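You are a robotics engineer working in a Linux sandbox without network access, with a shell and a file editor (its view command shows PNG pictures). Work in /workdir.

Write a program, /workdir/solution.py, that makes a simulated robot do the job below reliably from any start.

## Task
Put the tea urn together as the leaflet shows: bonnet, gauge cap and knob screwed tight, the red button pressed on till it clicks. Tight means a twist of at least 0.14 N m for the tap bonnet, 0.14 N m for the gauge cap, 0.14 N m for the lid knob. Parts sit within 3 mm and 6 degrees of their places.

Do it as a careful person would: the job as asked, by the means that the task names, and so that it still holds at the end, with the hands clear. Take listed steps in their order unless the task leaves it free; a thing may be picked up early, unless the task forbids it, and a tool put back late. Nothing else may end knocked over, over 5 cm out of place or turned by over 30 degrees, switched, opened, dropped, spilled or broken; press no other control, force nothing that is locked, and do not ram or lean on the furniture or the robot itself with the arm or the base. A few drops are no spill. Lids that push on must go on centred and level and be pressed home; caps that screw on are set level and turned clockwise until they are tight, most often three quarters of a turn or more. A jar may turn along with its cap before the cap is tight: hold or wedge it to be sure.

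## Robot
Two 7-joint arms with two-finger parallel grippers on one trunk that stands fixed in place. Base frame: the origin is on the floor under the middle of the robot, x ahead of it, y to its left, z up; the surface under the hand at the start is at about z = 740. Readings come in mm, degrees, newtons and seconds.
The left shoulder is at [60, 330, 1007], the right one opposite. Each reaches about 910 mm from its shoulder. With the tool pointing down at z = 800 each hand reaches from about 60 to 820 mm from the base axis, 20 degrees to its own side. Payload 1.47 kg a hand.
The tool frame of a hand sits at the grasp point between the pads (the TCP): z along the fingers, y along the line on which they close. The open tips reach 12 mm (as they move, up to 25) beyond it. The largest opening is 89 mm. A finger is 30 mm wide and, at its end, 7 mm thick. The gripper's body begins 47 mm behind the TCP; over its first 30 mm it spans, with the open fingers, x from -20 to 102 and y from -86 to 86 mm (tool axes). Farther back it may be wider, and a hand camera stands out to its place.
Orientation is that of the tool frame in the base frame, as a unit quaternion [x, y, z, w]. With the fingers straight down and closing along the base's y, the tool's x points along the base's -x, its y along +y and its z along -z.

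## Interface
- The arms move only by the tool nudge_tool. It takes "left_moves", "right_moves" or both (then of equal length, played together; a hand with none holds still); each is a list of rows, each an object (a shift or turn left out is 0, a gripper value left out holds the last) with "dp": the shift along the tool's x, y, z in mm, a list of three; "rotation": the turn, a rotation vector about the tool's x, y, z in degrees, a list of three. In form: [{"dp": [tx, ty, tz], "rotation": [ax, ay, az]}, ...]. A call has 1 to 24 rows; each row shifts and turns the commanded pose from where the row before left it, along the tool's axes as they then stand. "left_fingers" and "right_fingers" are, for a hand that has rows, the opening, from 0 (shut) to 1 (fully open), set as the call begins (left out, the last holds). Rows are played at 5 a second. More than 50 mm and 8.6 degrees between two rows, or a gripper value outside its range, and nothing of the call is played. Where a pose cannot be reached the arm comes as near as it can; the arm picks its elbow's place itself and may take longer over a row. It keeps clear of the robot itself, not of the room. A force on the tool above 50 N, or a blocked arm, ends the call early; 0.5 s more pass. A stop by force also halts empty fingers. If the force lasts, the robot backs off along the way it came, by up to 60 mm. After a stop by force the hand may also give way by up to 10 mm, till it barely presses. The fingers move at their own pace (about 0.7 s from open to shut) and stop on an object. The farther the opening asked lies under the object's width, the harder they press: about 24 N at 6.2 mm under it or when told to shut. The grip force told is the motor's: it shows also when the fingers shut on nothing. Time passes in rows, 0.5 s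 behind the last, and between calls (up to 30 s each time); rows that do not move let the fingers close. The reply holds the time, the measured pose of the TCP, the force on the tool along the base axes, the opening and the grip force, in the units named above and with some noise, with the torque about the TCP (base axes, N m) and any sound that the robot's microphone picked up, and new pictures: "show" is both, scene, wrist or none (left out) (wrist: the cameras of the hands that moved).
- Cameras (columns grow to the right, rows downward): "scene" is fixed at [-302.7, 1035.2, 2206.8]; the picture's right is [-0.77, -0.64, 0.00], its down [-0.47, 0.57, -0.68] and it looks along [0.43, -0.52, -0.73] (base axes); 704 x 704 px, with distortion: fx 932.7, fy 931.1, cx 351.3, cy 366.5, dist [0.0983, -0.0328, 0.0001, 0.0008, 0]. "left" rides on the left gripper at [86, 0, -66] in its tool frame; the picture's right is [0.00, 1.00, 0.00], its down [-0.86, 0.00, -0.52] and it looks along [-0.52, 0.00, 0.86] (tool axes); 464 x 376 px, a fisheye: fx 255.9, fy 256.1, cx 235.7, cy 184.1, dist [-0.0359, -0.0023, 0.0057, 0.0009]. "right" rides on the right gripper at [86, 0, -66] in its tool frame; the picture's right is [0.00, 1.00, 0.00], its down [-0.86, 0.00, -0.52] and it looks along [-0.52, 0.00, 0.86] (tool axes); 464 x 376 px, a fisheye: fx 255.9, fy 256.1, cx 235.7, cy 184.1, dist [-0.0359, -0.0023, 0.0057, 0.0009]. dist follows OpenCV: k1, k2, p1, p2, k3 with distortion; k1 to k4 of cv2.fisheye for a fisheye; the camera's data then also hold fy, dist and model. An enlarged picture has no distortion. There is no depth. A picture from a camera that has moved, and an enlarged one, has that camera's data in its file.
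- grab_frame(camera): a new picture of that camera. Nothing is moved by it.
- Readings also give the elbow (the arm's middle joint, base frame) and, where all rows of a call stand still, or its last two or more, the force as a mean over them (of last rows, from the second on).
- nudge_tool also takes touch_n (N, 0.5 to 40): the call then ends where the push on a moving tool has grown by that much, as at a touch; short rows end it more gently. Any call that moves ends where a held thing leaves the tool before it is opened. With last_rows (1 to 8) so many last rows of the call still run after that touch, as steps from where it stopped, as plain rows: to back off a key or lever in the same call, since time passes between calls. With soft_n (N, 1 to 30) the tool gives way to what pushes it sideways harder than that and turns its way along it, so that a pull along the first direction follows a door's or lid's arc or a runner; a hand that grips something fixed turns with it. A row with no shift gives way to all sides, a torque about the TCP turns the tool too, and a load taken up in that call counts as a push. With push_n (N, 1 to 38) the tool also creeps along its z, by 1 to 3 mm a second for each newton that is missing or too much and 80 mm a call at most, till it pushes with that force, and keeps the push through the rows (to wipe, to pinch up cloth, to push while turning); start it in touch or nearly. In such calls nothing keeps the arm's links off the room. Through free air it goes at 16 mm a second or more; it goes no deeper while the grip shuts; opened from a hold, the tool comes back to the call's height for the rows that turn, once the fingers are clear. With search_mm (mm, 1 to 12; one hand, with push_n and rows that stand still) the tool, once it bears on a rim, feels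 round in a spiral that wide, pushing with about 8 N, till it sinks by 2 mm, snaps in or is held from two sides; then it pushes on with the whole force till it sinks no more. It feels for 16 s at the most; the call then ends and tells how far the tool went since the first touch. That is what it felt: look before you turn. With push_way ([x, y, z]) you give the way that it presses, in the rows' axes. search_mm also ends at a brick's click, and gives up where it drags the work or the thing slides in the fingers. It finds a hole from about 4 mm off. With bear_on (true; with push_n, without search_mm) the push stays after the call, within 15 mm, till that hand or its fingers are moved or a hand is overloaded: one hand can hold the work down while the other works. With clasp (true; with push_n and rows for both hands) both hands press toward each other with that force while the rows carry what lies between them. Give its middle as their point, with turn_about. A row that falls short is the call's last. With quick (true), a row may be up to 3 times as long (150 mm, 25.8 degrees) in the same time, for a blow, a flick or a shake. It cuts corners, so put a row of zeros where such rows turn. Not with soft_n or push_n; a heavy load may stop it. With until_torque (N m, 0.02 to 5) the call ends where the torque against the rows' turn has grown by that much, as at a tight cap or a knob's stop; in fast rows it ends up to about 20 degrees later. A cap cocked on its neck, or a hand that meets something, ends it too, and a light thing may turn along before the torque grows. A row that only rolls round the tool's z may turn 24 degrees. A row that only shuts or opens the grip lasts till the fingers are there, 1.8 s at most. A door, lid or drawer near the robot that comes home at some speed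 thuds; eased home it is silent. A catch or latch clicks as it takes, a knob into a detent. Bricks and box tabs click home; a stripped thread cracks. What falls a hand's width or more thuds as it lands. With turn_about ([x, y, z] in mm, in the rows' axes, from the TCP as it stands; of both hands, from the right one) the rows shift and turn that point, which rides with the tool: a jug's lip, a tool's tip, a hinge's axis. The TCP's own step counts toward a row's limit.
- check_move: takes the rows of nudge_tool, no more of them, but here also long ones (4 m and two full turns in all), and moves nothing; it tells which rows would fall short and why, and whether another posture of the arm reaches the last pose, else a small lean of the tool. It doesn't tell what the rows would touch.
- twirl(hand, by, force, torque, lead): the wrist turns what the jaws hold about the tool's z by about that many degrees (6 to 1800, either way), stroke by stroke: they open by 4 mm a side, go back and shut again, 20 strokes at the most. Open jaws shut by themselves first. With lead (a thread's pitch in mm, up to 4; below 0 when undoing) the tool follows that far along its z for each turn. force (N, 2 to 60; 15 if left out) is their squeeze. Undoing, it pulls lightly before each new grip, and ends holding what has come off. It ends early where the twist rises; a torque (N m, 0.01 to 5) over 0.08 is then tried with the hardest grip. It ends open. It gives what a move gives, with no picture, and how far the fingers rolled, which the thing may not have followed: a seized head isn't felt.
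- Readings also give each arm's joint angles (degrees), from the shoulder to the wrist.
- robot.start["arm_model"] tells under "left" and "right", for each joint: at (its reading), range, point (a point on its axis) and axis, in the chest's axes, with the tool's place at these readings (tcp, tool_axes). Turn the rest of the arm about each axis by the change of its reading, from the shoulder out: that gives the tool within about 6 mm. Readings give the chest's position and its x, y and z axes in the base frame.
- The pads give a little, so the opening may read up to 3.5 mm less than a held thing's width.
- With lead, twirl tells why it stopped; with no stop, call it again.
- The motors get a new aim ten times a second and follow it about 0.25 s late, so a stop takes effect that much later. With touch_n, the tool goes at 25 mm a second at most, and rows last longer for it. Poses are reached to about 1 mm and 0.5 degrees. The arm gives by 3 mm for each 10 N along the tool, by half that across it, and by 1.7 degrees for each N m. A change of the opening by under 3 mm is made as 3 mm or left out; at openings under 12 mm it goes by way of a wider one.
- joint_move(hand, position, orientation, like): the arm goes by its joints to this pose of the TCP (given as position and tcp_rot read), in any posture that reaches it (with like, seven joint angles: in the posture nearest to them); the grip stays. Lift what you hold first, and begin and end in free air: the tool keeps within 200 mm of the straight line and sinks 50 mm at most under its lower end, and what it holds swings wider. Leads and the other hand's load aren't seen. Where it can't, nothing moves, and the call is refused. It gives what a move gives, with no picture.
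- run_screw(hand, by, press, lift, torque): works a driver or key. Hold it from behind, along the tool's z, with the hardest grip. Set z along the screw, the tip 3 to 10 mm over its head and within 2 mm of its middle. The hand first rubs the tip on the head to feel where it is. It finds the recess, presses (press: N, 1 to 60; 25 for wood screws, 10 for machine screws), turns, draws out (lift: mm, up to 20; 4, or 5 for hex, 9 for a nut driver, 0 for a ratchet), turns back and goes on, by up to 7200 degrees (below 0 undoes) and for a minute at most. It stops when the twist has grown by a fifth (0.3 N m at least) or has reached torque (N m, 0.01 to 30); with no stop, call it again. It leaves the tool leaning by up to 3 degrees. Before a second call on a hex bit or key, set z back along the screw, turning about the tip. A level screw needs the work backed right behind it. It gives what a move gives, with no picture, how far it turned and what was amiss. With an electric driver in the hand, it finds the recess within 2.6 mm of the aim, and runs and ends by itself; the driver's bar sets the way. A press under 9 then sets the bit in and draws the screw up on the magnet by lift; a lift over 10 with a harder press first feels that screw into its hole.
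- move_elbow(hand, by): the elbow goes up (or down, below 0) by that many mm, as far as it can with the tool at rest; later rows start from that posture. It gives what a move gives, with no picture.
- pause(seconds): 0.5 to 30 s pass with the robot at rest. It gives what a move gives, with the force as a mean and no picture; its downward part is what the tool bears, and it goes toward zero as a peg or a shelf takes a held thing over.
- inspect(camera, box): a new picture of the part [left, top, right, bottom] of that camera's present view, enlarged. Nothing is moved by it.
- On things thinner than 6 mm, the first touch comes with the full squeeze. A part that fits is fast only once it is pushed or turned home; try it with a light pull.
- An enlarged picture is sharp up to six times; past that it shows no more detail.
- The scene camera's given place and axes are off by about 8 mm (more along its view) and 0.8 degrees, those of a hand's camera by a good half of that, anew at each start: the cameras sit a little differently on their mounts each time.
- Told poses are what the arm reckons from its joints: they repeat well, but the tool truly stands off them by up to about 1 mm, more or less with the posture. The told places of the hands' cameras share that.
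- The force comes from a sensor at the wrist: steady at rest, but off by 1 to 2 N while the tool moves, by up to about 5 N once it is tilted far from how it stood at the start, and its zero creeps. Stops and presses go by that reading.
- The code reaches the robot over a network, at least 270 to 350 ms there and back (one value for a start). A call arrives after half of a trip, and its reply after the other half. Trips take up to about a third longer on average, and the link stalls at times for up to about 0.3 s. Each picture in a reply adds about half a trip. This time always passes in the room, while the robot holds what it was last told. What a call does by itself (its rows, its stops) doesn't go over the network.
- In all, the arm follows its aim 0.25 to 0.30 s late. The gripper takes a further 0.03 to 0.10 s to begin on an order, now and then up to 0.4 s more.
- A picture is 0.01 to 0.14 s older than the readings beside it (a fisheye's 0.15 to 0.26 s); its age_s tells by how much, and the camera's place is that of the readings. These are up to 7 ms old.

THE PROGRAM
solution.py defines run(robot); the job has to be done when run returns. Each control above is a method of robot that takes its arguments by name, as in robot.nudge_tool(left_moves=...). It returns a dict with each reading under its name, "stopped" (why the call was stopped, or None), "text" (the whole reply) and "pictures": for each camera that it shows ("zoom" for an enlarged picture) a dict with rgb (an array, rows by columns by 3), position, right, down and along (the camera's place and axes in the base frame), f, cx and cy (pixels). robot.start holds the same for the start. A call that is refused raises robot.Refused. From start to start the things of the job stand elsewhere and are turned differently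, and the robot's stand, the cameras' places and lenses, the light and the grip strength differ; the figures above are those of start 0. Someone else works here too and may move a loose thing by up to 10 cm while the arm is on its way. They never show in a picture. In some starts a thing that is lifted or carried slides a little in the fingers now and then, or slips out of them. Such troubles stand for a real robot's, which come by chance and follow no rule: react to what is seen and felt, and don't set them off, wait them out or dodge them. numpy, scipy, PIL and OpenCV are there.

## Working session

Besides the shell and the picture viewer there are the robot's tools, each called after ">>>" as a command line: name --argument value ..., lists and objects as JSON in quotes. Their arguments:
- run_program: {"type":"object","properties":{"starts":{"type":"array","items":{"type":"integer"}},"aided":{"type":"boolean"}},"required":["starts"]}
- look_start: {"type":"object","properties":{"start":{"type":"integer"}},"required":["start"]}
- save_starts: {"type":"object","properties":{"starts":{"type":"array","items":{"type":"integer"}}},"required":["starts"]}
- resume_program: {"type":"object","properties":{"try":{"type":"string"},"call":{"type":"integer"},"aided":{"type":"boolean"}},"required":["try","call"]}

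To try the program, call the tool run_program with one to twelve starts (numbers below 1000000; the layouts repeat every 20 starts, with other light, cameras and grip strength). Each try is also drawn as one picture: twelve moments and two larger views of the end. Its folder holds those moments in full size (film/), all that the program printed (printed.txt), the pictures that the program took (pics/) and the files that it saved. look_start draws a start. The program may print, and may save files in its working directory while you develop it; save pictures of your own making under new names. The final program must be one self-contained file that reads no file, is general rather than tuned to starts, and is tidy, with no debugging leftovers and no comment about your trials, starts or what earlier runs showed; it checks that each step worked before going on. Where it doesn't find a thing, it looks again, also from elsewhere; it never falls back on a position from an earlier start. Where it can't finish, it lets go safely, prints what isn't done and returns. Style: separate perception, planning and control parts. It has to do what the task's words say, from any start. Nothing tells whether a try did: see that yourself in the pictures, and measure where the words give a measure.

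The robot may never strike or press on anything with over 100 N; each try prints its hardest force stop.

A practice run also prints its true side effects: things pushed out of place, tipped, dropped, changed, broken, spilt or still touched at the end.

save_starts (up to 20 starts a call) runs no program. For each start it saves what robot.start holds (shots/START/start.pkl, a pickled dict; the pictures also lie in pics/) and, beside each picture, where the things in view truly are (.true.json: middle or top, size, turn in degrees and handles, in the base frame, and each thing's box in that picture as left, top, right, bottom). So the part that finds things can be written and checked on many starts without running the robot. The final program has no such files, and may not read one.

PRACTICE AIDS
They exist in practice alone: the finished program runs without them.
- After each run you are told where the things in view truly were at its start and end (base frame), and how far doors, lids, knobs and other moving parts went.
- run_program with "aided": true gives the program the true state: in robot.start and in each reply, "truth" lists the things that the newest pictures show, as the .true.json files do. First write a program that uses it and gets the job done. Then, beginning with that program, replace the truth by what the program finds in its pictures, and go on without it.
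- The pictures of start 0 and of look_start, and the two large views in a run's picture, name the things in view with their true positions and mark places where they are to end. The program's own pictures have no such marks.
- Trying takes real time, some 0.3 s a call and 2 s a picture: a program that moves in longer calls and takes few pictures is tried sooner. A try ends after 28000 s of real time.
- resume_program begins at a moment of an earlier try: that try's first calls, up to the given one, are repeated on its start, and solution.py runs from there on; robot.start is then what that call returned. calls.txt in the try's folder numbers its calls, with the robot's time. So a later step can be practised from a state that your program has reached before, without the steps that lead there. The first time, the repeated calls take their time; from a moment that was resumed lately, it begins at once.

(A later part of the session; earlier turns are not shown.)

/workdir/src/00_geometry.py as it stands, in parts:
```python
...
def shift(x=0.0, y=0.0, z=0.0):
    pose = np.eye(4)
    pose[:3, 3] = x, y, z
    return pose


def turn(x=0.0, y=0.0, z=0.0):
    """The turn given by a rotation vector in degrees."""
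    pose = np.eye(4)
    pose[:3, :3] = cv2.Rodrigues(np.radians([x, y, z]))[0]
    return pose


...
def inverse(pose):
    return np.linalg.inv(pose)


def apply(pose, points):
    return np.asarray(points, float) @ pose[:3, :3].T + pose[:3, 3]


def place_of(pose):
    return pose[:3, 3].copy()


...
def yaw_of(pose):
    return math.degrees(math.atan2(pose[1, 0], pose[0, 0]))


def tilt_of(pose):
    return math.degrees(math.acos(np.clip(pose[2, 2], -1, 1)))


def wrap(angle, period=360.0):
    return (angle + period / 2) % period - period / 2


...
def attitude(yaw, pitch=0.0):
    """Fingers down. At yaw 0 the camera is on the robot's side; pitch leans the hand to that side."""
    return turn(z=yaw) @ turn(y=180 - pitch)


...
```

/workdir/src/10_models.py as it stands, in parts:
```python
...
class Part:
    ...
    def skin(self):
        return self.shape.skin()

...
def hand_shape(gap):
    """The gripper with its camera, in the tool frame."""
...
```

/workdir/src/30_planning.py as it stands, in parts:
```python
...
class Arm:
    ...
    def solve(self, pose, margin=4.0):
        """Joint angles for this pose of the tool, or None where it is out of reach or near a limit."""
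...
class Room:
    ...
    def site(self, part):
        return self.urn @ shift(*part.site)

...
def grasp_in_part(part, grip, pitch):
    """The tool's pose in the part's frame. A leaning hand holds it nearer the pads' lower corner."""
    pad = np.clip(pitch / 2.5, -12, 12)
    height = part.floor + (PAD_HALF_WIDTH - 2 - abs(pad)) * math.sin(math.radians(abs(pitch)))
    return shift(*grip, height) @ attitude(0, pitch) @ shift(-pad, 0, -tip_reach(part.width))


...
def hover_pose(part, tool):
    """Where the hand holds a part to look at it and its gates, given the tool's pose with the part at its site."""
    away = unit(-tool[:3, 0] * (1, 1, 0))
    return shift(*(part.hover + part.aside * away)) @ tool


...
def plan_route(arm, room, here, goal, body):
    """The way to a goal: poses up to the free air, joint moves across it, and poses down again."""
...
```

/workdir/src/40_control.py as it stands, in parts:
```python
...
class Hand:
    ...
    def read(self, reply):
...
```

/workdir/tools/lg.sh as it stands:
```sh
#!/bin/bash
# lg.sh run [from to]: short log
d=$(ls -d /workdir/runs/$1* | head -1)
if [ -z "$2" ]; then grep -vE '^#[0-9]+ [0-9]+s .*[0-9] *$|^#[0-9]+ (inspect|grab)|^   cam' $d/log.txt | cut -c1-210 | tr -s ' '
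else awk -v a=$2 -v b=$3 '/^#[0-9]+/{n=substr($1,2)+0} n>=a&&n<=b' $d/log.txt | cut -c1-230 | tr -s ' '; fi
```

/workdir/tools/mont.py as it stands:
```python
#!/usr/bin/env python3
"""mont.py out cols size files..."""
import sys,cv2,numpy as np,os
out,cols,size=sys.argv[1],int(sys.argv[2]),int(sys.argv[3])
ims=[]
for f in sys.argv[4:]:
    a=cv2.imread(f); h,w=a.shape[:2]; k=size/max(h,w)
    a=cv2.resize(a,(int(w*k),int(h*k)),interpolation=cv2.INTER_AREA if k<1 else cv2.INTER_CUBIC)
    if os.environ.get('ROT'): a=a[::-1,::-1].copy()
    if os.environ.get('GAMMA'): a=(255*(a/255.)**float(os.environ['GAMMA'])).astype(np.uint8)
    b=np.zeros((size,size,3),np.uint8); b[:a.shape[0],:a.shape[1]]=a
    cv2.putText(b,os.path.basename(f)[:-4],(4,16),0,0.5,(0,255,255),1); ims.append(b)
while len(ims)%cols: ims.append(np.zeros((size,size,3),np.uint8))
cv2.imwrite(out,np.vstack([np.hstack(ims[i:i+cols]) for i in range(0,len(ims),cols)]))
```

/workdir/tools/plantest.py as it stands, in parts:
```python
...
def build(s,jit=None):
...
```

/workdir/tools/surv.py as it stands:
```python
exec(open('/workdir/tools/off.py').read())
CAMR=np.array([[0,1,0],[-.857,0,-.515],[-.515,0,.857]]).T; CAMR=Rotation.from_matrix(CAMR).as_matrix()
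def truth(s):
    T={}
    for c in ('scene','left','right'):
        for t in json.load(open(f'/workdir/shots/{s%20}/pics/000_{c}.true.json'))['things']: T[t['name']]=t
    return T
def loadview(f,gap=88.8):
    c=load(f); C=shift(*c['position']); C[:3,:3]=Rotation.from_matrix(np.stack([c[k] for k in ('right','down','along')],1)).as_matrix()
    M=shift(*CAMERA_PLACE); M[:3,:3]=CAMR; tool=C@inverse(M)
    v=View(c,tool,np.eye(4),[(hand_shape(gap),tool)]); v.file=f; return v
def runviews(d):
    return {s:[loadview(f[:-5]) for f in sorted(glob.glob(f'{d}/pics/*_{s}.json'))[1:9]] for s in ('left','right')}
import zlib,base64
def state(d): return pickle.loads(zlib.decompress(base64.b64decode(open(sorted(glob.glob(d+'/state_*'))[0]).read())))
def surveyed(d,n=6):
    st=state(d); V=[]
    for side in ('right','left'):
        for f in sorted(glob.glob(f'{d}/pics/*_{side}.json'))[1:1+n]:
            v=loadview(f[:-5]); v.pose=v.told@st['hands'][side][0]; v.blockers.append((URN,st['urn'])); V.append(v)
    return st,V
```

View /workdir/view/a.png

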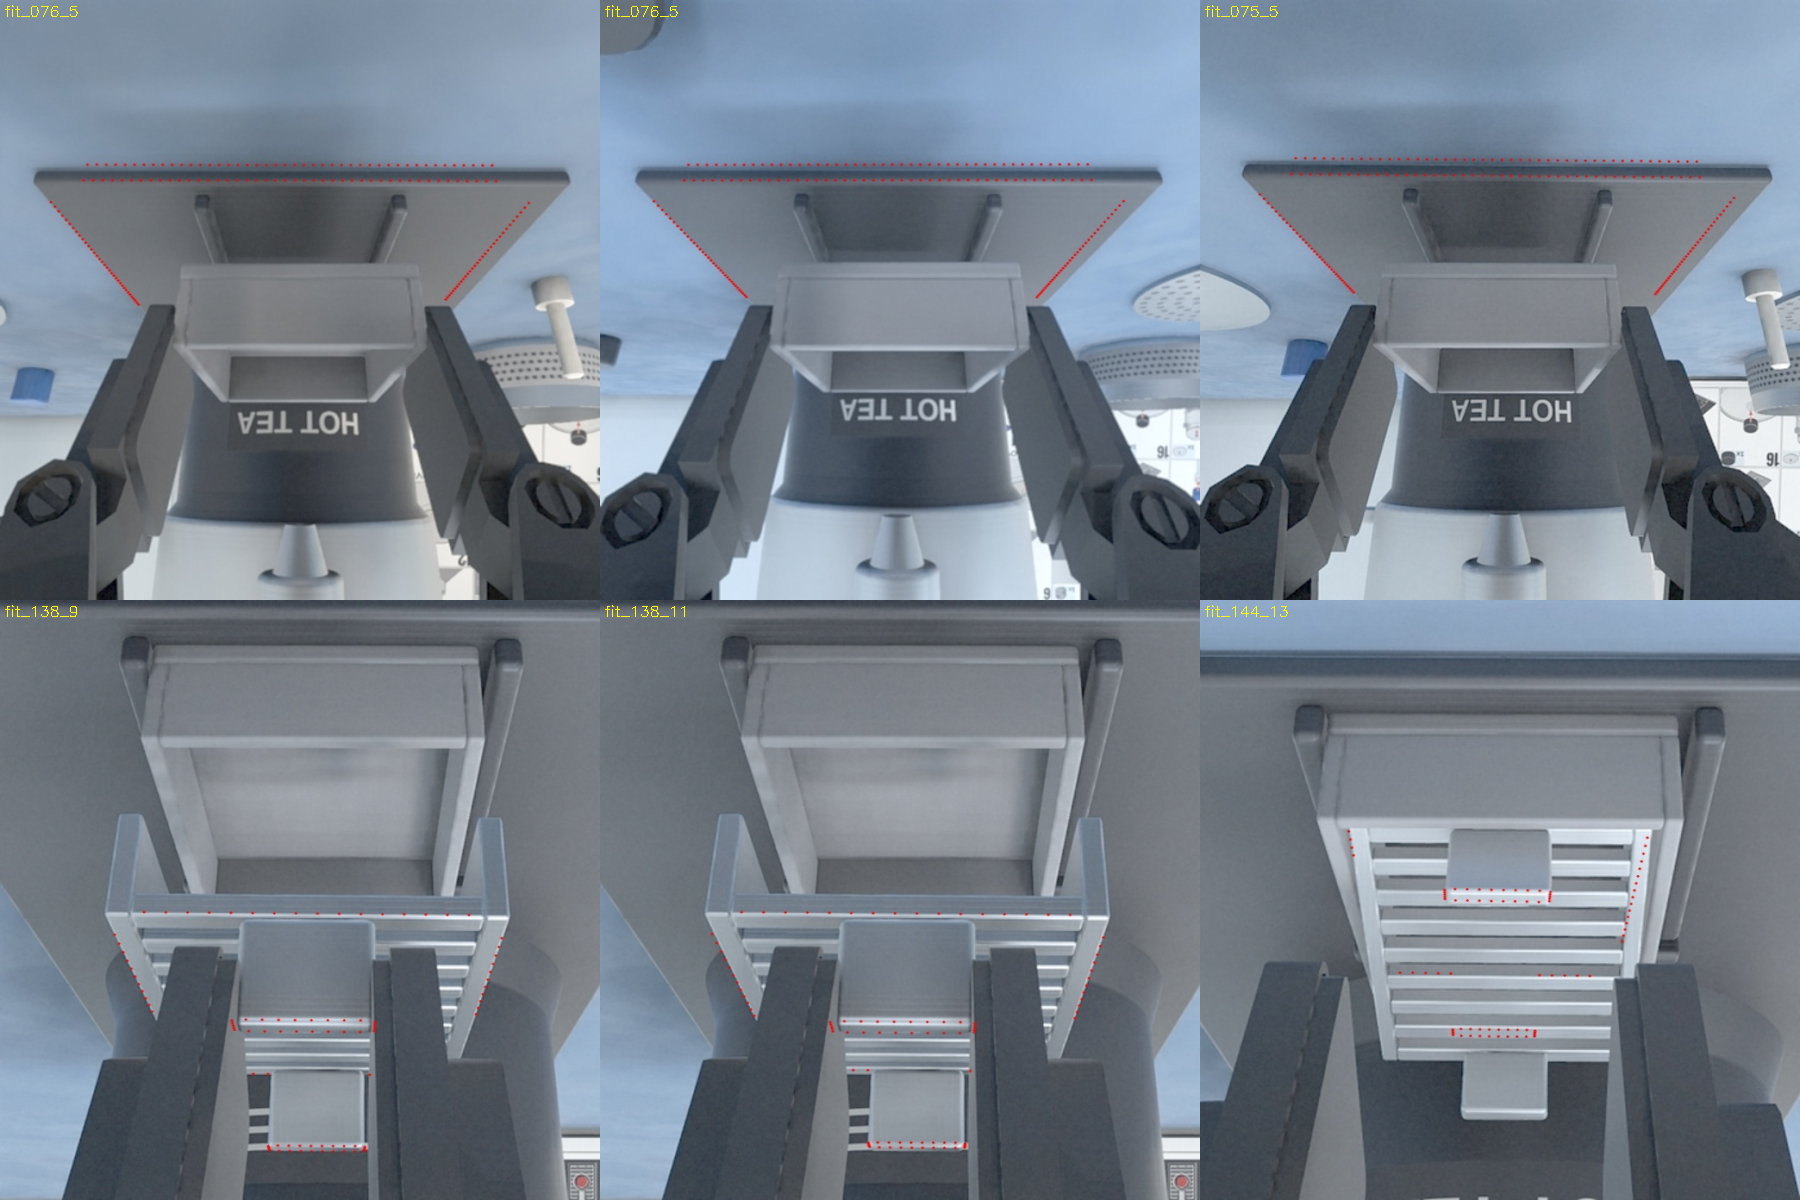

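```bash
cd /workdir && for s in 24 22; do echo "== $s"; grep -E "^(rim|cal|TROUBLE)" runs/019_start$s/log.txt | cut -c1-150 | head -12; done; grep -h "^cal" runs/019_start*/log.txt | awk '{print $NF}' | cut -c1-4 | tr '\n' ' '; echo; for s in 21 25 28 31; do echo "== $s"; grep -B3 -m2 "REFUSED" runs/019_start$s/log.txt | cut -c1-170| tr -s ' '; done
```

```text
== 24
rim [462.  -6. 740.] 0.47060731053352356
cal [  2.43  -3.79 -11.9 ] [-0.55 -0.03  0.13] [459.54   0.11 740.  ] 0.3691939279259788 0.0
TROUBLE drip pan the urn's edges don't show clearly
rim [458.  -2. 740.] 0.44818249344825745
cal [  1.18  -3.85 -15.78] [-0.31  0.19 -0.32] [459.71  -0.55 740.  ] 0.31478406063207015 0.0
TROUBLE drip pan the urn's edges don't show clearly
rim [458.  -6. 740.] 0.41408106684684753
cal [  2.08  -3.83 -13.1 ] [-0.47  0.1  -0.15] [459.68   0.26 740.  ] 0.7240984250005305 0.0
TROUBLE drip pan the urn's edges don't show clearly
rim [462. -10. 740.] 0.44914448261260986
cal [  2.33  -4.17 -14.01] [-0.49  0.05 -0.32] [459.64   0.15 740.  ] 0.7315581790037864 0.0
TROUBLE drip pan the urn's edges don't show clearly
== 22
rim [558.  58. 740.] 0.31555360555648804
TROUBLE drip pan the urn is not to be seen
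rim [558.  58. 740.] 0.42569607496261597
cal [-0.86  3.59  9.52] [-0.38 -0.14  0.04] [559.53  50.08 740.  ] 0.24722478791155117 0.8319306373596191
rim [559.53  50.08 740.  ] 1.0
cal [ 3.73  4.62 -7.76] [-0.16 -0.76 -0.55] [568.05  47.04 740.  ] -0.9643196859310688 0.5616850852966309
TROUBLE drip pan the drip pan meets something 11 mm above the table
0.73 0.82 0.87 0.90 0.83 0.56 0.73 0.83 0.0 0.0 0.0 0.0 0.0 0.0 0.0 0.69 0.76 0.80 0.83 0.84 0.83 0.79 0.84 0.83 0.80 0.87 0.77 0.86 0.85 
== 21
#419 732s nudge l 6 p [ 377.6 -50. 1067.7] yaw -0.3 f [0.6 0.6 0.2] m [-0.1 0.12 -0.04] gap 55.9 27.7 
#420 736s joint l 0 p [ 610.2 142.1 1102.5] yaw 147.6 f [0.3 0.9 0.6] m [-0.14 0.06 -0.01] gap 55.9 27.8 
#421 738s joint l 0 p [ 669.4 280.6 1095.5] yaw -148.7 f [ 0.3 0.9 -0.1] m [-0.15 0.02 -0.04] gap 55.9 27.7 
#422 joint_move REFUSED it found no way there; nothing moved
== 25
#193 360s nudge r 1 p [ 678.5 -83.7 1061.6] yaw 89.9 f [ 0.3 0.1 -1.5] m [0.03 0.04 0.02] gap 34.0 28.2 
#194 362s nudge r 1 p [ 676.8 -83.3 1069. ] yaw 90.1 f [ 0.3 0.3 -0.1] m [-0.02 0.05 0.02] gap 34.0 27.3 
#195 363s nudge r 1 p [ 678.1 -83.1 1066.1] yaw 90.0 f [-0.2 0.1 0.3] m [-0.01 -0.03 0. ] gap 34.0 27.7 
#196 joint_move REFUSED it found no way there; nothing moved
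--
#252 453s nudge r 1 p [ 692. -79.2 1008.4] yaw 89.9 f [-0.1 0.2 0.9] m [-0.04 -0.01 -0.01] gap 34.0 28.5 
#253 455s nudge r 1 p [ 692.1 -79.5 1035.6] yaw 89.9 f [ 0.3 0.3 -0.1] m [-0.02 0.05 0. ] gap 34.0 27.8 
#254 456s nudge r 1 p [ 677.8 -82.7 1063.7] yaw 89.9 f [-0.2 0.2 0.9] m [-0.03 -0.03 -0.01] gap 34.0 28.0 
#255 joint_move REFUSED it found no way there; nothing moved
== 28
#181 345s nudge l 5 p [611.8 486.7 834.3] yaw -89.5 f [ 0. -0.1 -0.6] m [ 0.01 -0.01 -0.02] gap 56.1 27.9 
#182 347s nudge l 6 p [ 611. 487.2 1068.8] yaw -89.4 f [ 0.1 0. -1.1] m [-0.02 0.02 -0.02] gap 56.1 27.7 
#183 350s joint l 0 p [ 687.4 231.3 1086. ] yaw 135.2 f [ 0. 0.1 -0.4] m [-0.03 -0.02 -0.01] gap 56.1 28.1 
#184 joint_move REFUSED it found no way there; nothing moved
--
#197 382s nudge l 5 p [611.6 486.7 834. ] yaw -89.6 f [ 0.5 0. -0.4] m [-0.01 0.07 -0.03] gap 56.1 27.2 
#198 385s nudge l 6 p [ 611.8 485.5 1067.4] yaw -89.6 f [ 0.3 -0.2 -0.4] m [ 0.03 0.04 -0.03] gap 56.1 27.5 
#199 388s joint l 0 p [ 687.8 231.7 1083.9] yaw 135.2 f [ 0.1 0.1 -0.7] m [-0.04 0.01 -0.03] gap 56.1 27.8 
#200 joint_move REFUSED it found no way there; nothing moved
== 31
#266 507s nudge r 1 p [ 315. 206.6 1012.4] yaw -179.4 f [ 0.1 0.1 -0.8] m [0. 0.05 0.02] gap 56.0 22.0 
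#267 508s nudge r 1 p [ 315.5 206.2 1040.7] yaw -179.4 f [ 0.3 0. -1.2] m [0.01 0.1 0.02] gap 56.0 22.0 
#268 509s nudge r 1 p [ 304.2 196.8 1071.1] yaw -179.4 f [ 0.5 -0.3 -0.7] m [ 0.06 0.12 -0.01] gap 56.0 21.7 
#269 joint_move REFUSED it found no way there; nothing moved
```

```bash
cd /workdir && python3 tools/mont.py view/a.png 5 380 $(ls runs/019_start24/pics/*_right.png | sed -n '2,11p') $(ls runs/019_start22/pics/*_right.png | sed -n '2,6p'); head -c 1500 runs/019_start21/calls.txt; grep -n "joint_move" runs/019_start21/calls.txt | tail -3 | cut -c1-400
```

```text
1 1.6 s nudge_tool
2 3.8 s nudge_tool
3 6.2 s joint_move
4 8.4 s joint_move
5 9.8 s pause
6 10.3 s grab_frame
7 13.4 s joint_move
8 14.8 s pause
9 15.3 s grab_frame
10 17.5 s joint_move
11 18.9 s pause
12 19.3 s grab_frame
13 22.1 s joint_move
14 23.6 s pause
15 24.1 s grab_frame
16 26.8 s joint_move
17 28.1 s pause
18 28.5 s grab_frame
19 30.9 s joint_move
20 32.3 s pause
21 32.6 s grab_frame
22 38.1 s joint_move
23 39.5 s pause
24 39.9 s grab_frame
25 41.8 s joint_move
26 43.1 s pause
27 43.5 s grab_frame
28 46.5 s joint_move
29 47.9 s pause
30 48.4 s grab_frame
31 51.4 s joint_move
32 52.8 s pause
33 53.3 s grab_frame
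34 57.9 s joint_move
35 60.5 s joint_move
36 62.8 s joint_move
37 64.2 s pause
38 64.7 s grab_frame
39 68.0 s joint_move
40 69.4 s pause
41 69.8 s grab_frame
42 72.0 s joint_move
43 73.4 s pause
44 73.7 s grab_frame
45 76.5 s joint_move
46 77.9 s pause
47 78.2 s grab_frame
48 80.9 s joint_move
49 82.3 s pause
50 82.8 s grab_frame
51 85.3 s joint_move
52 86.8 s pause
53 87.1 s grab_frame
54 90.4 s joint_move
55 93.5 s joint_move
56 94.9 s pause
57 95.3 s grab_frame
58 96.8 s joint_move
59 98.2 s pause
60 98.6 s grab_frame
61 101.7 s joint_move
62 103.1 s pause
63 103.5 s grab_frame
64 106.7 s joint_move
65 108.1 s pause
66 108.5 s grab_frame
67 132.7 s joint_move
68 134.4 s nudge_tool
69 135.7 s nudge_tool
70 137.6 s nudge_tool
71 139.6 s nudge_tool
72 140.8 s nudge_tool
73 142.1 s nudge_tool
74 143.5 s nudge_tool
75 144.8 s nudge_tool
76 145.2 s grab_frame
77420:420 735.5 s joint_move
421:421 737.7 s joint_move
422:422 742.3 s joint_move
```

View /workdir/view/a.png

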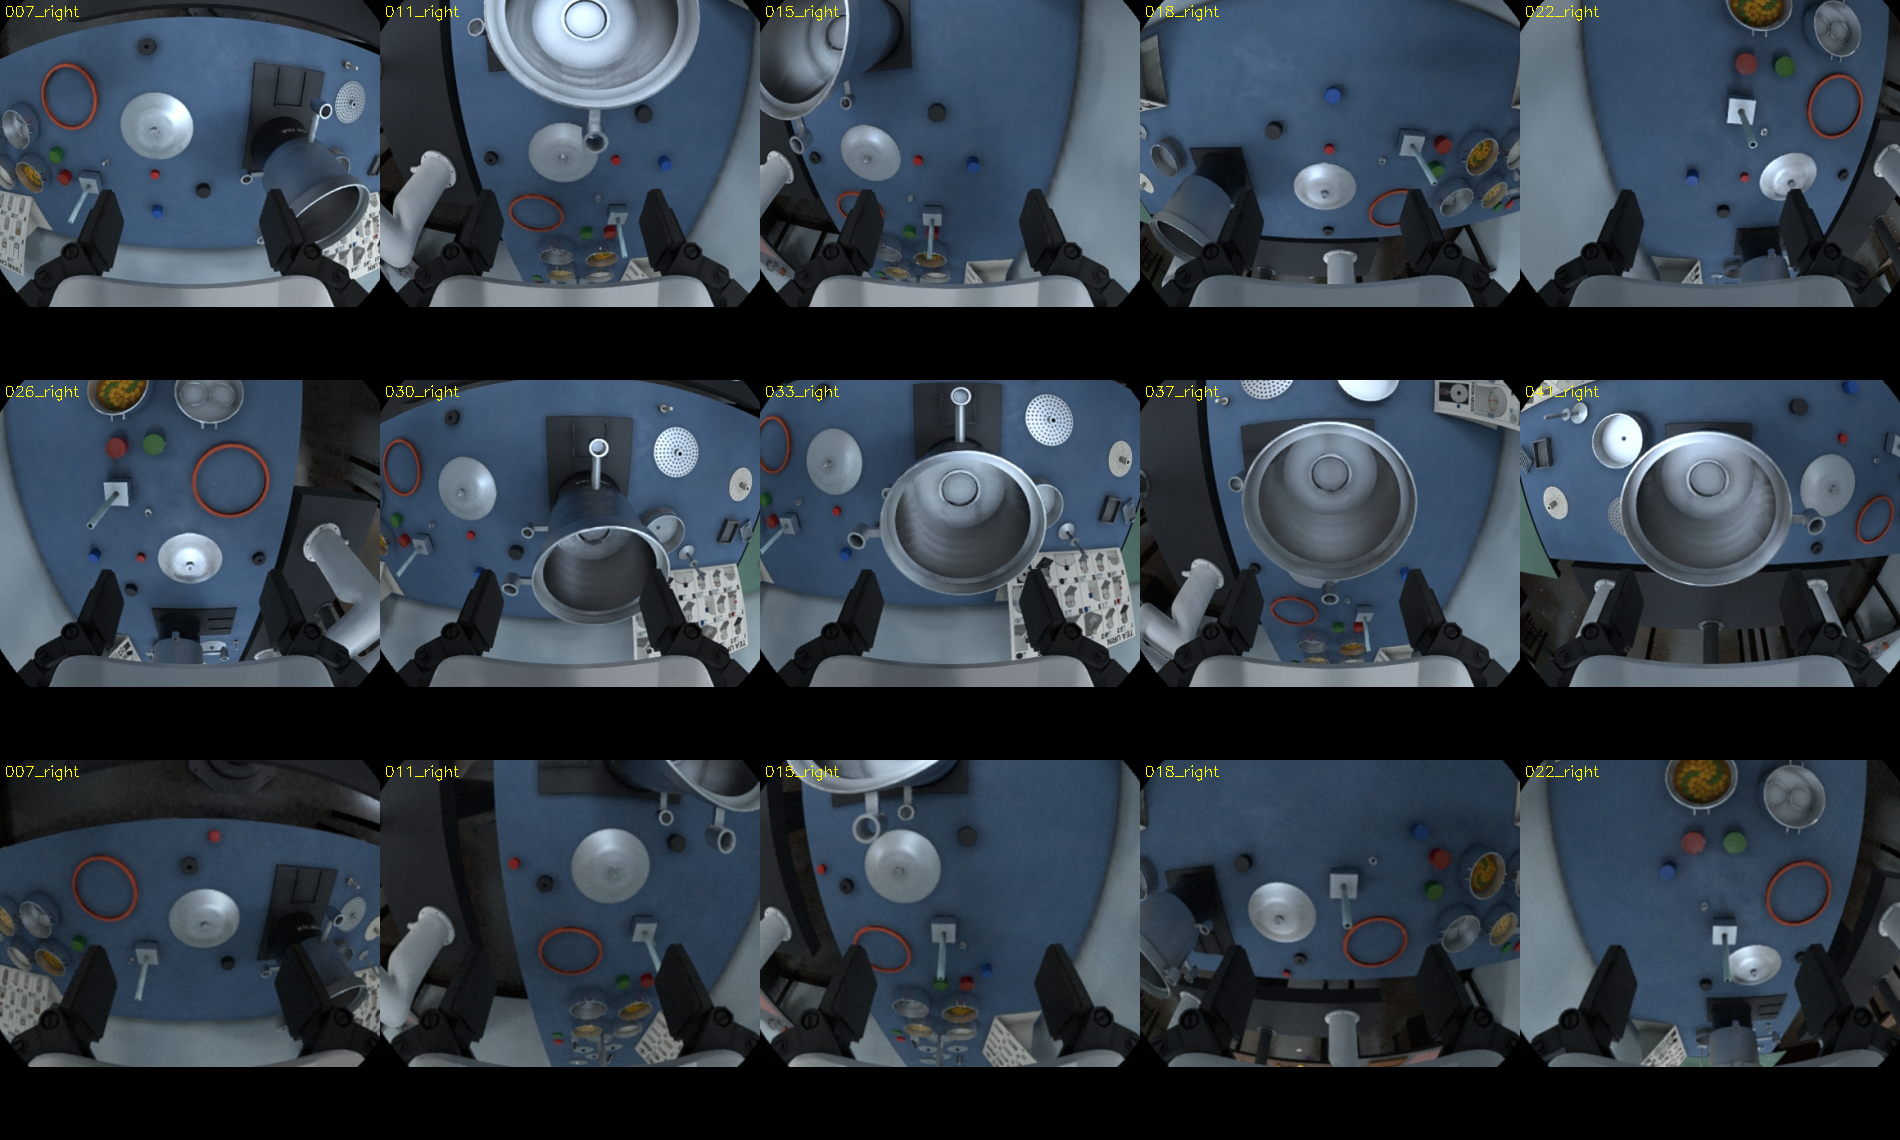

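```bash
cd /workdir && cat > /tmp/t.py <<'EOF'
exec(open('/workdir/tools/plantest.py').read().split("if __name__")[0])
def show(s,side,here,goal,part):
    arms,room=build(s); a=arms[side]; ip=grasp_in_part(part,part.grips[0],180-tilt_of(here))
    body=np.vstack([hand_shape(part.width).skin(20),apply(inverse(ip),part.skin)])
    print('here',a.solve(here,-5))
    up,ac,down=plan_route(a,room,here,goal(room,ip),body)
    for p in up: print(' up',place_of(p),a.solve(p,-5))
    for p,j in ac: print(' ac',place_of(p),round(wrap(yaw_of(p)+180)),round(180-tilt_of(p)),j)
hv=lambda part,yaw: lambda room,ip: shift(*part.entry)@hover_pose(part,room.site(part)@turn(z=yaw)@ip)
show(8,'left',shift(611,487,834)@attitude(-89.4,32),hv(DRIP_PAN,0),DRIP_PAN)
show(5,'right',shift(678,-83,1066)@attitude(90,18),hv(TAP_BONNET,-25),TAP_BONNET)
show(11,'right',shift(304,197,1071)@attitude(-179.4,32),hv(DRIP_PAN,0),DRIP_PAN)
show(1,'left',shift(377,-50,1067)@attitude(0,32),lambda room,ip: shift(708,409,800)@turn(z=-85)@ip,DRIP_PAN)
EOF
python3 /tmp/t.py; grep -E "^(plan|TROUBLE)" runs/019_start25/log.txt | head -18 | cut -c1-130;  grep -E "^(plan|TROUBLE)" runs/019_start31/log.txt | cut -c1-130 | head -14
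```

```text
here [-26.57  38.82   0.    86.28  29.93  72.68  50.4 ]
 up [ 611.    487.   1069.72] [-28.39  32.75   0.    58.36  28.8  103.33  65.34]
 ac [ 433.21  161.58 1107.74] 139 5 [ 25.29  -8.75   0.   102.45  -1.6   91.07 -15.37]
 ac [ 227.74  100.   1069.72] 0 32 [ 78.96 -50.18   0.   146.44 -32.01  78.84 -96.09]
here [ 15.49  39.63   0.    47.38  17.33  88.1  105.68]
 ac [ 319.37   50.29 1065.03] -25 18 [ 64.57  -4.91   0.   107.99 -18.46  77.44 -86.27]
here [ 53.21  46.58   0.    34.6   28.1  116.6   61.43]
 ac [ 277.74  -50.   1069.72] 0 32 [  69.75  -36.58    0.    139.63  -32.36   68.27 -100.31]
here [  60.99   -9.87    0.    118.91  -32.85   58.68 -104.64]
 up [ 377.    -50.   1069.72] [  61.03   -9.93    0.    118.56  -32.72   59.05 -104.87]
 ac [ 594.26  142.28 1102.06] 147 2 [ 19.68  17.56   0.    72.8   -0.73  87.59 -13.7 ]
 ac [ 655.07  274.28 1096.26] -149 16 [-1.12 31.39  0.   53.47 15.35 98.13 32.78]
 ac [ 676.23  431.96 1069.72] -85 32 [-21.7   42.25   0.    44.11  31.24 101.89  77.63]
plan drip pan left pitch 32 yaw -108 -> -0 risk 6 cost 27 spot None
plan drip grid left pitch 28 yaw 150 -> -0 risk 4 cost 23 spot None
plan tap plunger left pitch 10 yaw 30 -> 25 risk 5 cost 13 spot None
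plan tap spring right pitch 10 yaw -150 -> -25 risk 3 cost 11 spot None
plan tap bonnet right pitch 10 yaw 90 -> -10 risk 4 cost 18 spot None
TROUBLE tap bonnet the robot refused joint_move: it found no way there; nothing moved
plan tap bonnet right pitch 10 yaw 90 -> -10 risk 4 cost 18 spot None
TROUBLE tap bonnet the robot refused joint_move: it found no way there; nothing moved
plan tap bonnet right pitch 18 yaw 90 -> -25 risk 5 cost 22 spot None
TROUBLE tap bonnet the tap bonnet is not where it was seen
plan tap bonnet right pitch 18 yaw 45 -> -25 risk 5 cost 22 spot None
TROUBLE tap bonnet the robot refused joint_move: it found no way there; nothing moved
plan tap bonnet right pitch 18 yaw 45 -> -25 risk 5 cost 22 spot None
TROUBLE tap bonnet the robot refused joint_move: it found no way there; nothing moved
plan tap bonnet right pitch 18 yaw 0 -> -25 risk 6 cost 23 spot None
plan red tap button left pitch 10 yaw -180 -> 10 risk 5 cost 13 spot None
plan gauge tube right pitch 0 yaw -180 -> -140 risk 2 cost 4 spot None
plan gauge cap right pitch 0 yaw -165 -> -140 risk 2 cost 4 spot None
plan drip pan left pitch 12 yaw -36 -> 0 risk 5 cost 16 spot [300. 140. 740.]
plan drip pan left pitch 32 yaw -180 -> 0 risk 5 cost 25 spot None
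TROUBLE drip pan the drip pan meets something 13 mm above the table
plan drip pan left pitch 32 yaw 180 -> 0 risk 5 cost 25 spot None
TROUBLE drip pan the drip pan meets something 13 mm above the table
plan drip pan right pitch 32 yaw -0 -> 0 risk 7 cost 37 spot None
TROUBLE drip pan the fingers didn't get down beside the drip pan
plan drip pan right pitch 32 yaw -180 -> 0 risk 7 cost 42 spot None
TROUBLE drip pan the robot refused joint_move: it found no way there; nothing moved
plan drip pan left pitch 32 yaw -180 -> 0 risk 6 cost 27 spot None
TROUBLE drip pan the drip pan meets something 13 mm above the table
plan drip pan left pitch 32 yaw -179 -> 0 risk 6 cost 27 spot None
TROUBLE drip pan the drip pan meets something 13 mm above the table
```

```bash
cd /workdir && f(){ tools/lg.sh 019_start$1 | grep -v "^spot\|STOP in row.*touch" | awk "/$2/{on=1} on{print} /$3/{if(on) exit}" | cut -c1-170 | head -n $4; }; echo == 20; f 20 "state.*plunger" "Traceback" 30;  echo == 33; f 33 "state.*plunger" "TROUBLE" 30; echo == 29; f 29 "state.*grid" "XX" 26
```

```text
== 20
=== state 242 tap plunger cpu 32
plan tap plunger left pitch 10 yaw -165 -> 25 risk 2 cost 11 spot None
 fit 23 at [477.96 463.5 740. ] d [-0.04 -0.5 0. ] [0. 0. 0.] sup 0.96
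 TRUTH look tap plunger [479.0, 464.0, 763.0] z [740.0, 786.0] tilt 0 yaw -73.0 age 0
 gap 8.0 27.6 [ 0.4 0.8 -0.2]
 fit 24 at [419.48 50.42 899.92] d [ 0.94 -0.02 -0.08] [ 0.04 -0.49 0. ] sup 0.86
 fit 25 at [419.87 50.62 899.27] d [ 1.37 0. -0.73] [ 0. 0.45 -0. ] sup 0.83
 fit 26 at [419.91 50.63 899.2 ] d [ 0.05 -0.01 -0.07] [0.05 0.09 0. ] sup 0.90
 inhand tap plunger 0.86 0.90 [ 1.42 -0.01 -0.8 ] [ 0.05 0.54 -0. ]
 fit 27 at [558.83 49.89 740. ] d [-0.58 -0.31 0. ] [ 0. 0. -0.] sup 0.95
 TRUTH hover tap plunger [420.0, 50.0, 923.0] z [900.0, 946.0] tilt 0 yaw 117.0 age 0
 held [419.27 50.43 922.92] tilt 0.5
 gate 145.0 (0, 0) True [418.66 50.13 132.12] [ 0.9 0.5 -1. ]
 pressed 8 126.22205870052085 [ 1.1 0.4 -0.8] []
 pull False 131.12205870052094 [ 1. 0.4 -1.4]
TROUBLE tap plunger the tap plunger rests 4 mm above its seat
#263 470s joint l 0 p [ 500.6 375.5 1091.7] yaw 157.1 f [-0.3 2.6 -1.6] m [-0.29 0.01 0.04] gap 0.0 22.5 STOP (left hand): the held thing left the tool; the commanded pos
 TEXT ['heard: thud']
Traceback (most recent call last):
== 33
=== state 144 tap plunger cpu 30
plan tap plunger left pitch 10 yaw -90 -> 25 risk 5 cost 13 spot None
 fit 14 at [469.29 74.18 740. ] d [0.29 0.18 0. ] [0. 0. 0.] sup 0.88
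 TRUTH look tap plunger [470.0, 74.0, 763.0] z [740.0, 786.0] tilt 0 yaw -118.0 age 0
 gap 7.9 27.8 [ 0.5 -0.3 0.5]
 fit 15 at [419.09 -49.14 900.58] d [ 0.18 0.05 -0.13] [ 0.04 -0.72 -0. ] sup 0.75
 fit 16 at [419.35 -49.08 900.25] d [ 0.44 0. -0.45] [-0. -0.39 0. ] sup 0.79
 fit 17 at [419.33 -49.06 900.26] d [-0.01 0.02 0.01] [ 0.05 -0.01 -0. ] sup 0.82
 inhand tap plunger 0.75 0.82 [ 0.43 0.02 -0.44] [ 0.05 -0.4 0. ]
 fit 18 at [559.31 -50.12 740. ] d [-0.22 0.06 0. ] [ 0. 0. -0.] sup 0.96
 TRUTH hover tap plunger [419.0, -50.0, 924.0] z [901.0, 947.0] tilt 0 yaw -3.0 age 0
 held [418.77 -49.37 923.57] tilt 1.0
 gate 145.0 (0, 0) True [419.39 -49.55 136.77] [ 1. -0.7 -0.4]
 pressed 8 130.67252635935665 [ 2. -0.6 0. ] []
 pull False 135.17236033516906 [ 1.2 -0.4 -0.4]
TROUBLE tap plunger the tap plunger rests 9 mm above its seat
== 29
=== state 113 drip grid cpu 27
plan drip grid left pitch 28 yaw -108 -> 0 risk 9 cost 27 spot None
 fit 7 at [256.94 267.63 740. ] d [ 0.41 -0.85 0. ] [ 0. 0. -1.52] sup 0.82
 TRUTH look drip grid [256.0, 266.0, 753.0] z [740.0, 767.0] tilt 0 yaw 160.0 age 0
 gap 16.1 28.2 [-0.4 0.7 0.5]
#122 226s nudge l 6 p [268.2 299.2 994.2] yaw -109.5 f [-0.4 0.8 0.5] m [-0.11 -0.07 0.05] gap 0.0 22.9 STOP in row 4 (left hand): the held thing left the tool; the comma
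TROUBLE drip grid the left hand was stopped: stopped in row 4 (left hand): the held thing left the tool; the commanded pose is now the measured one
=== state 162 surveyed cpu 44
plan drip grid left pitch 28 yaw 96 -> 0 risk 6 cost 24 spot None
 fit 8 at [322.39 236.52 740. ] d [ 0.32 -1.93 0. ] [0. 0. 2.05] sup 0.49
 TRUTH look drip grid [321.0, 235.0, 753.0] z [740.0, 767.0] tilt 180 yaw -172.0 age 0
TROUBLE drip grid the fingers didn't get down beside the drip grid
=== state 206 surveyed cpu 60
plan drip grid left pitch 28 yaw 102 -> 0 risk 6 cost 24 spot None
 fit 9 at [315.13 235.77 740. ] d [-0.67 -2.04 0. ] [ 0. 0. -0.5] sup 0.61
 TRUTH look drip grid [314.0, 234.0, 753.0] z [740.0, 767.0] tilt 180 yaw -168.0 age 0
TROUBLE drip grid the fingers didn't get down beside the drip grid
=== state 250 surveyed cpu 77
plan drip grid left pitch 28 yaw 102 -> 0 risk 6 cost 24 spot None
 fit 10 at [314.58 238.86 740. ] d [ 1.01 -1.83 0. ] [ 0. 0. -0.1] sup 0.60
 TRUTH look drip grid [314.0, 235.0, 753.0] z [740.0, 767.0] tilt 180 yaw -168.0 age 0
TROUBLE drip grid the fingers didn't get down beside the drip grid
=== state 294 surveyed cpu 95
plan drip grid left pitch 28 yaw 102 -> 0 risk 6 cost 25 spot None
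 fit 11 at [314.38 238.53 740. ] d [ 1.04 -0.09 0. ] [ 0. 0. -0.25] sup 0.58
 TRUTH look drip grid [315.0, 235.0, 753.0] z [740.0, 767.0] tilt 180 yaw -168.0 age 0
```

```bash
cd /workdir && for d in runs/019_*; do echo "$d $(grep -c inhand $d/log.txt)"; grep inhand $d/log.txt | tr -d '[]' | awk '{n=NF; m=0; for(i=n-5;i<=n;i++){v=($i<0?-$i:$i); if(i==n-5) v/=2.5; if(v>m)m=v}; if(m>1.6 || $(n-7)<0.5) print}' | tr -s ' '; done; grep -h "TEXT" runs/019_*/log.txt | sort | uniq -c; tools/lg.sh 019_start29 113 124 | grep -v fit | cut -c1-150; tools/lg.sh 019_start20 258 264 | cut -c1-150
```

```text
runs/019_start20 5
 inhand drip grid 0.64 0.79 -3.18 0.25 -1.7 0.44 5.14 -0.39
runs/019_start21 4
 inhand drip pan 0.86 0.87 1.69 0.46 -0.86 0.34 1.98 0.31
 inhand drip pan 0.88 0.89 1.34 0.35 -1.39 0.18 2.2 0.04
runs/019_start22 1
 inhand drip pan 0.21 0.82 -5.21 -0.13 -3.07 -0.38 13.93 0.06
runs/019_start23 7
runs/019_start24 0
runs/019_start25 15
 inhand tap spring 0.23 0.26 1.11 0.14 -0.48 0.14 -0.55 0. 
 inhand tap bonnet 0.61 0.58 2.92 0.06 -1.44 0. -2.24 0. 
 inhand lid knob 0.62 0.65 1.46 0.17 -0.68 0. -3.31 0. 
runs/019_start26 2
 inhand drip pan 0.87 0.88 2.62 0.38 -1.54 0.31 2.2 0.16
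runs/019_start27 5
 inhand drip pan 0.78 0.91 2.78 0.3 -1.96 0.25 1.5 0.15
 inhand drip pan 0.89 0.90 4.32 -0.2 -0.29 -0.01 -0.45 -0.48
runs/019_start28 4
 inhand drip pan 0.89 0.91 2.82 0.34 -1.62 0.2 2.31 0.26
runs/019_start29 1
runs/019_start31 4
 inhand drip pan 0.70 0.88 2.66 -0.01 -1.53 0.12 1.94 -0.2 
runs/019_start33 17
 inhand gauge tube 0.82 0.78 0.39 0.52 1.9 0.16 -0.8 0. 
 inhand gauge cap 0.56 0.70 0.58 0.2 0.45 -0.08 -1.79 -0. 
 inhand leaf basket 0.60 0.84 2.26 0.02 -2.77 0.07 0.15 0.01
      2     TEXT ['heard: snap']
      1     TEXT ['heard: thud']
#113 inspect left 
CHECK drip pan [-0.14 -0.77 0.23] 0.93
 TRUTH end drip pan [320.0, -1.0, 756.0] z [746.0, 766.0] tilt 0 yaw -90.0 age 0
=== state 113 drip grid cpu 27
plan drip grid left pitch 28 yaw -108 -> 0 risk 9 cost 27 spot None
#114 211s nudge l 6 p [ 227.7 0.9 1059.4] yaw -0.0 f [1. 0.9 0.4] m [-0.11 0.15 -0.08] gap 64.0 0.1 
#115 213s joint l 0 p [ 297.9 214.8 1059.7] yaw 131.3 f [ 0.6 -0.2 0.2] m [0.03 0.08 0.01] gap 64.0 0.1 
#116 216s joint l 0 p [ 266.3 298.9 1060.5] yaw -108.1 f [-0.6 0.8 0.1] m [-0.1 -0.1 0.05] gap 64.0 0.0 
#117 218s nudge l 5 {'left_fingers': 0.41} p [265.9 299.6 842.6] yaw -108.1 f [-0.4 0.8 0.5] m [-0.09 -0.08 0.05] gap 36.1 0.1 
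#118 grab_frame left 
 TRUTH look drip grid [256.0, 266.0, 753.0] z [740.0, 767.0] tilt 0 yaw 160.0 age 0
#119 222s nudge l 13 {'touch_n': 4.0} p [267.7 299.7 787.5] yaw -109.5 f [-0.4 0.7 0.5] m [-0.07 -0.08 0.05] gap 36.1 0.0 
#120 223s nudge l 1 {'left_fingers': 0.0} p [267.6 299.7 787.5] yaw -109.5 f [-0.4 0.7 0.5] m [-0.06 -0.09 0.05] gap 16.1 28.2 
 gap 16.1 28.2 [-0.4 0.7 0.5]
#121 225s nudge l 4 p [267.2 299.5 842.6] yaw -109.5 f [-0.4 0.9 -0.1] m [-0.1 -0.08 0.06] gap 16.1 27.7 
#122 226s nudge l 6 p [268.2 299.2 994.2] yaw -109.5 f [-0.4 0.8 0.5] m [-0.11 -0.07 0.05] gap 0.0 22.9 STOP in row 4 (left hand): the held thing left
TROUBLE drip grid the left hand was stopped: stopped in row 4 (left hand): the held thing left the tool; the commanded pose is now the measured one
#123 228s nudge l 1 {'left_fingers': 0.11} p [268.5 299.4 994.3] yaw -109.5 f [-0.5 0.6 0.2] m [-0.09 -0.08 0.04] gap 9.9 0.0 
#124 229s nudge l 2 p [ 267.2 298.9 1064.2] yaw -109.5 f [-0.5 0.7 0.4] m [-0.07 -0.07 0.05] gap 9.9 0.1 
#258 461s nudge l 1 p [418.8 49.9 923.4] yaw 25.1 f [ 1. 0.5 -0.8] m [-0.03 0.08 0. ] gap 8.0 28.0 
#259 463s nudge l 5 {'touch_n': 4.0} p [418.6 50.5 928.2] yaw 25.1 f [ 1. 0.4 -1.4] m [-0.03 0.09 0. ] gap 8.0 27.7 
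 pull False 131.12205870052094 [ 1. 0.4 -1.4]
#260 465s nudge l 5 {'touch_n': 4.0} p [418.5 50. 923.3] yaw 25.2 f [ 2.6 1.6 -0.6] m [-0.02 -0.03 0. ] gap 8.0 28.0 
#261 466s nudge l 2 p [417.7 50. 953.1] yaw 25.1 f [ 0.5 0.7 -1.2] m [-0.1 0.04 -0.01] gap 8.0 27.7 
TROUBLE tap plunger the tap plunger rests 4 mm above its seat
#262 468s nudge l 4 p [ 417.5 50.3 1092.1] yaw 25.1 f [ 0.6 0.2 -0.9] m [-0.03 0.06 0. ] gap 8.0 28.2 
#263 470s joint l 0 p [ 500.6 375.5 1091.7] yaw 157.1 f [-0.3 2.6 -1.6] m [-0.29 0.01 0.04] gap 0.0 22.5 STOP (left hand): the held thing left the too
 TEXT ['heard: thud']
Traceback (most recent call last):
 File "solution.py", line 1705, in work_on
 return self.fit(plan)
 ~~~~~~~~^^^^^^
 File "solution.py", line 1664, in fit
 self.seat(hover, yaw_of(plan.release @ inverse(plan.in_part)))
 ~~~~~~~~~^^^^^^^^^^^^^^^^^^^^^^^^^^^^^^^^^^^^^^^^^^^^^^^^^^^^^
 File "solution.py", line 1650, in seat
 raise Trouble(f"the {part.name} rests {grip.foot - part.rest:.0f} mm above its seat")
<run_path>.Trouble: the tap plunger rests 4 mm above its seat

During handling of the above exception, another exception occurred:

Traceback (most recent call last):
 File "solution.py", line 1839, in run
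 try: stage()
 ~~~~~^^
 File "solution.py", line 1719, in assemble
 self.work_on(part)
 ~~~~~~~~~~~~^^^^^^
 File "solution.py", line 1812, in new
 try: return old(self, *a, **k)
 ~~~^^^^^^^^^^^^^^^
 File "solution.py", line 1711, in work_on
 self.recover()
 ~~~~~~~~~~~~^^
 File "solution.py", line 1689, in recover
 self.set_down(self.origin)
 ~~~~~~~~~~~~~^^^^^^^^^^^^^
 File "solution.py", line 1608, in set_down
 hand.travel(self.room, above, grip.load)
 ~~~~~~~~~~~^^^^^^^^^^^^^^^^^^^^^^^^^^^^^
 File "solution.py", line 1299, in travel
 self.swing(pose, joints)
 ~~~~~~~~~~^^^^^^^^^^^^^^
 File "solution.py", line 1256, in swing
 raise Trouble(f"the {self.side} arm was stopped: {self.stopped}")
<run_path>.Trouble: the left arm was stopped: stopped (left hand): the held thing left the tool; the commanded pose is now the measured one

#264 474s joint l 0 p [ 289.7 520.2 1110. ] yaw 89.8 f [ 1.1 0.7 -0.5] m [-0.12 0.15 0. ] gap 0.0 22.5 
=== state 264 end cpu 33
```

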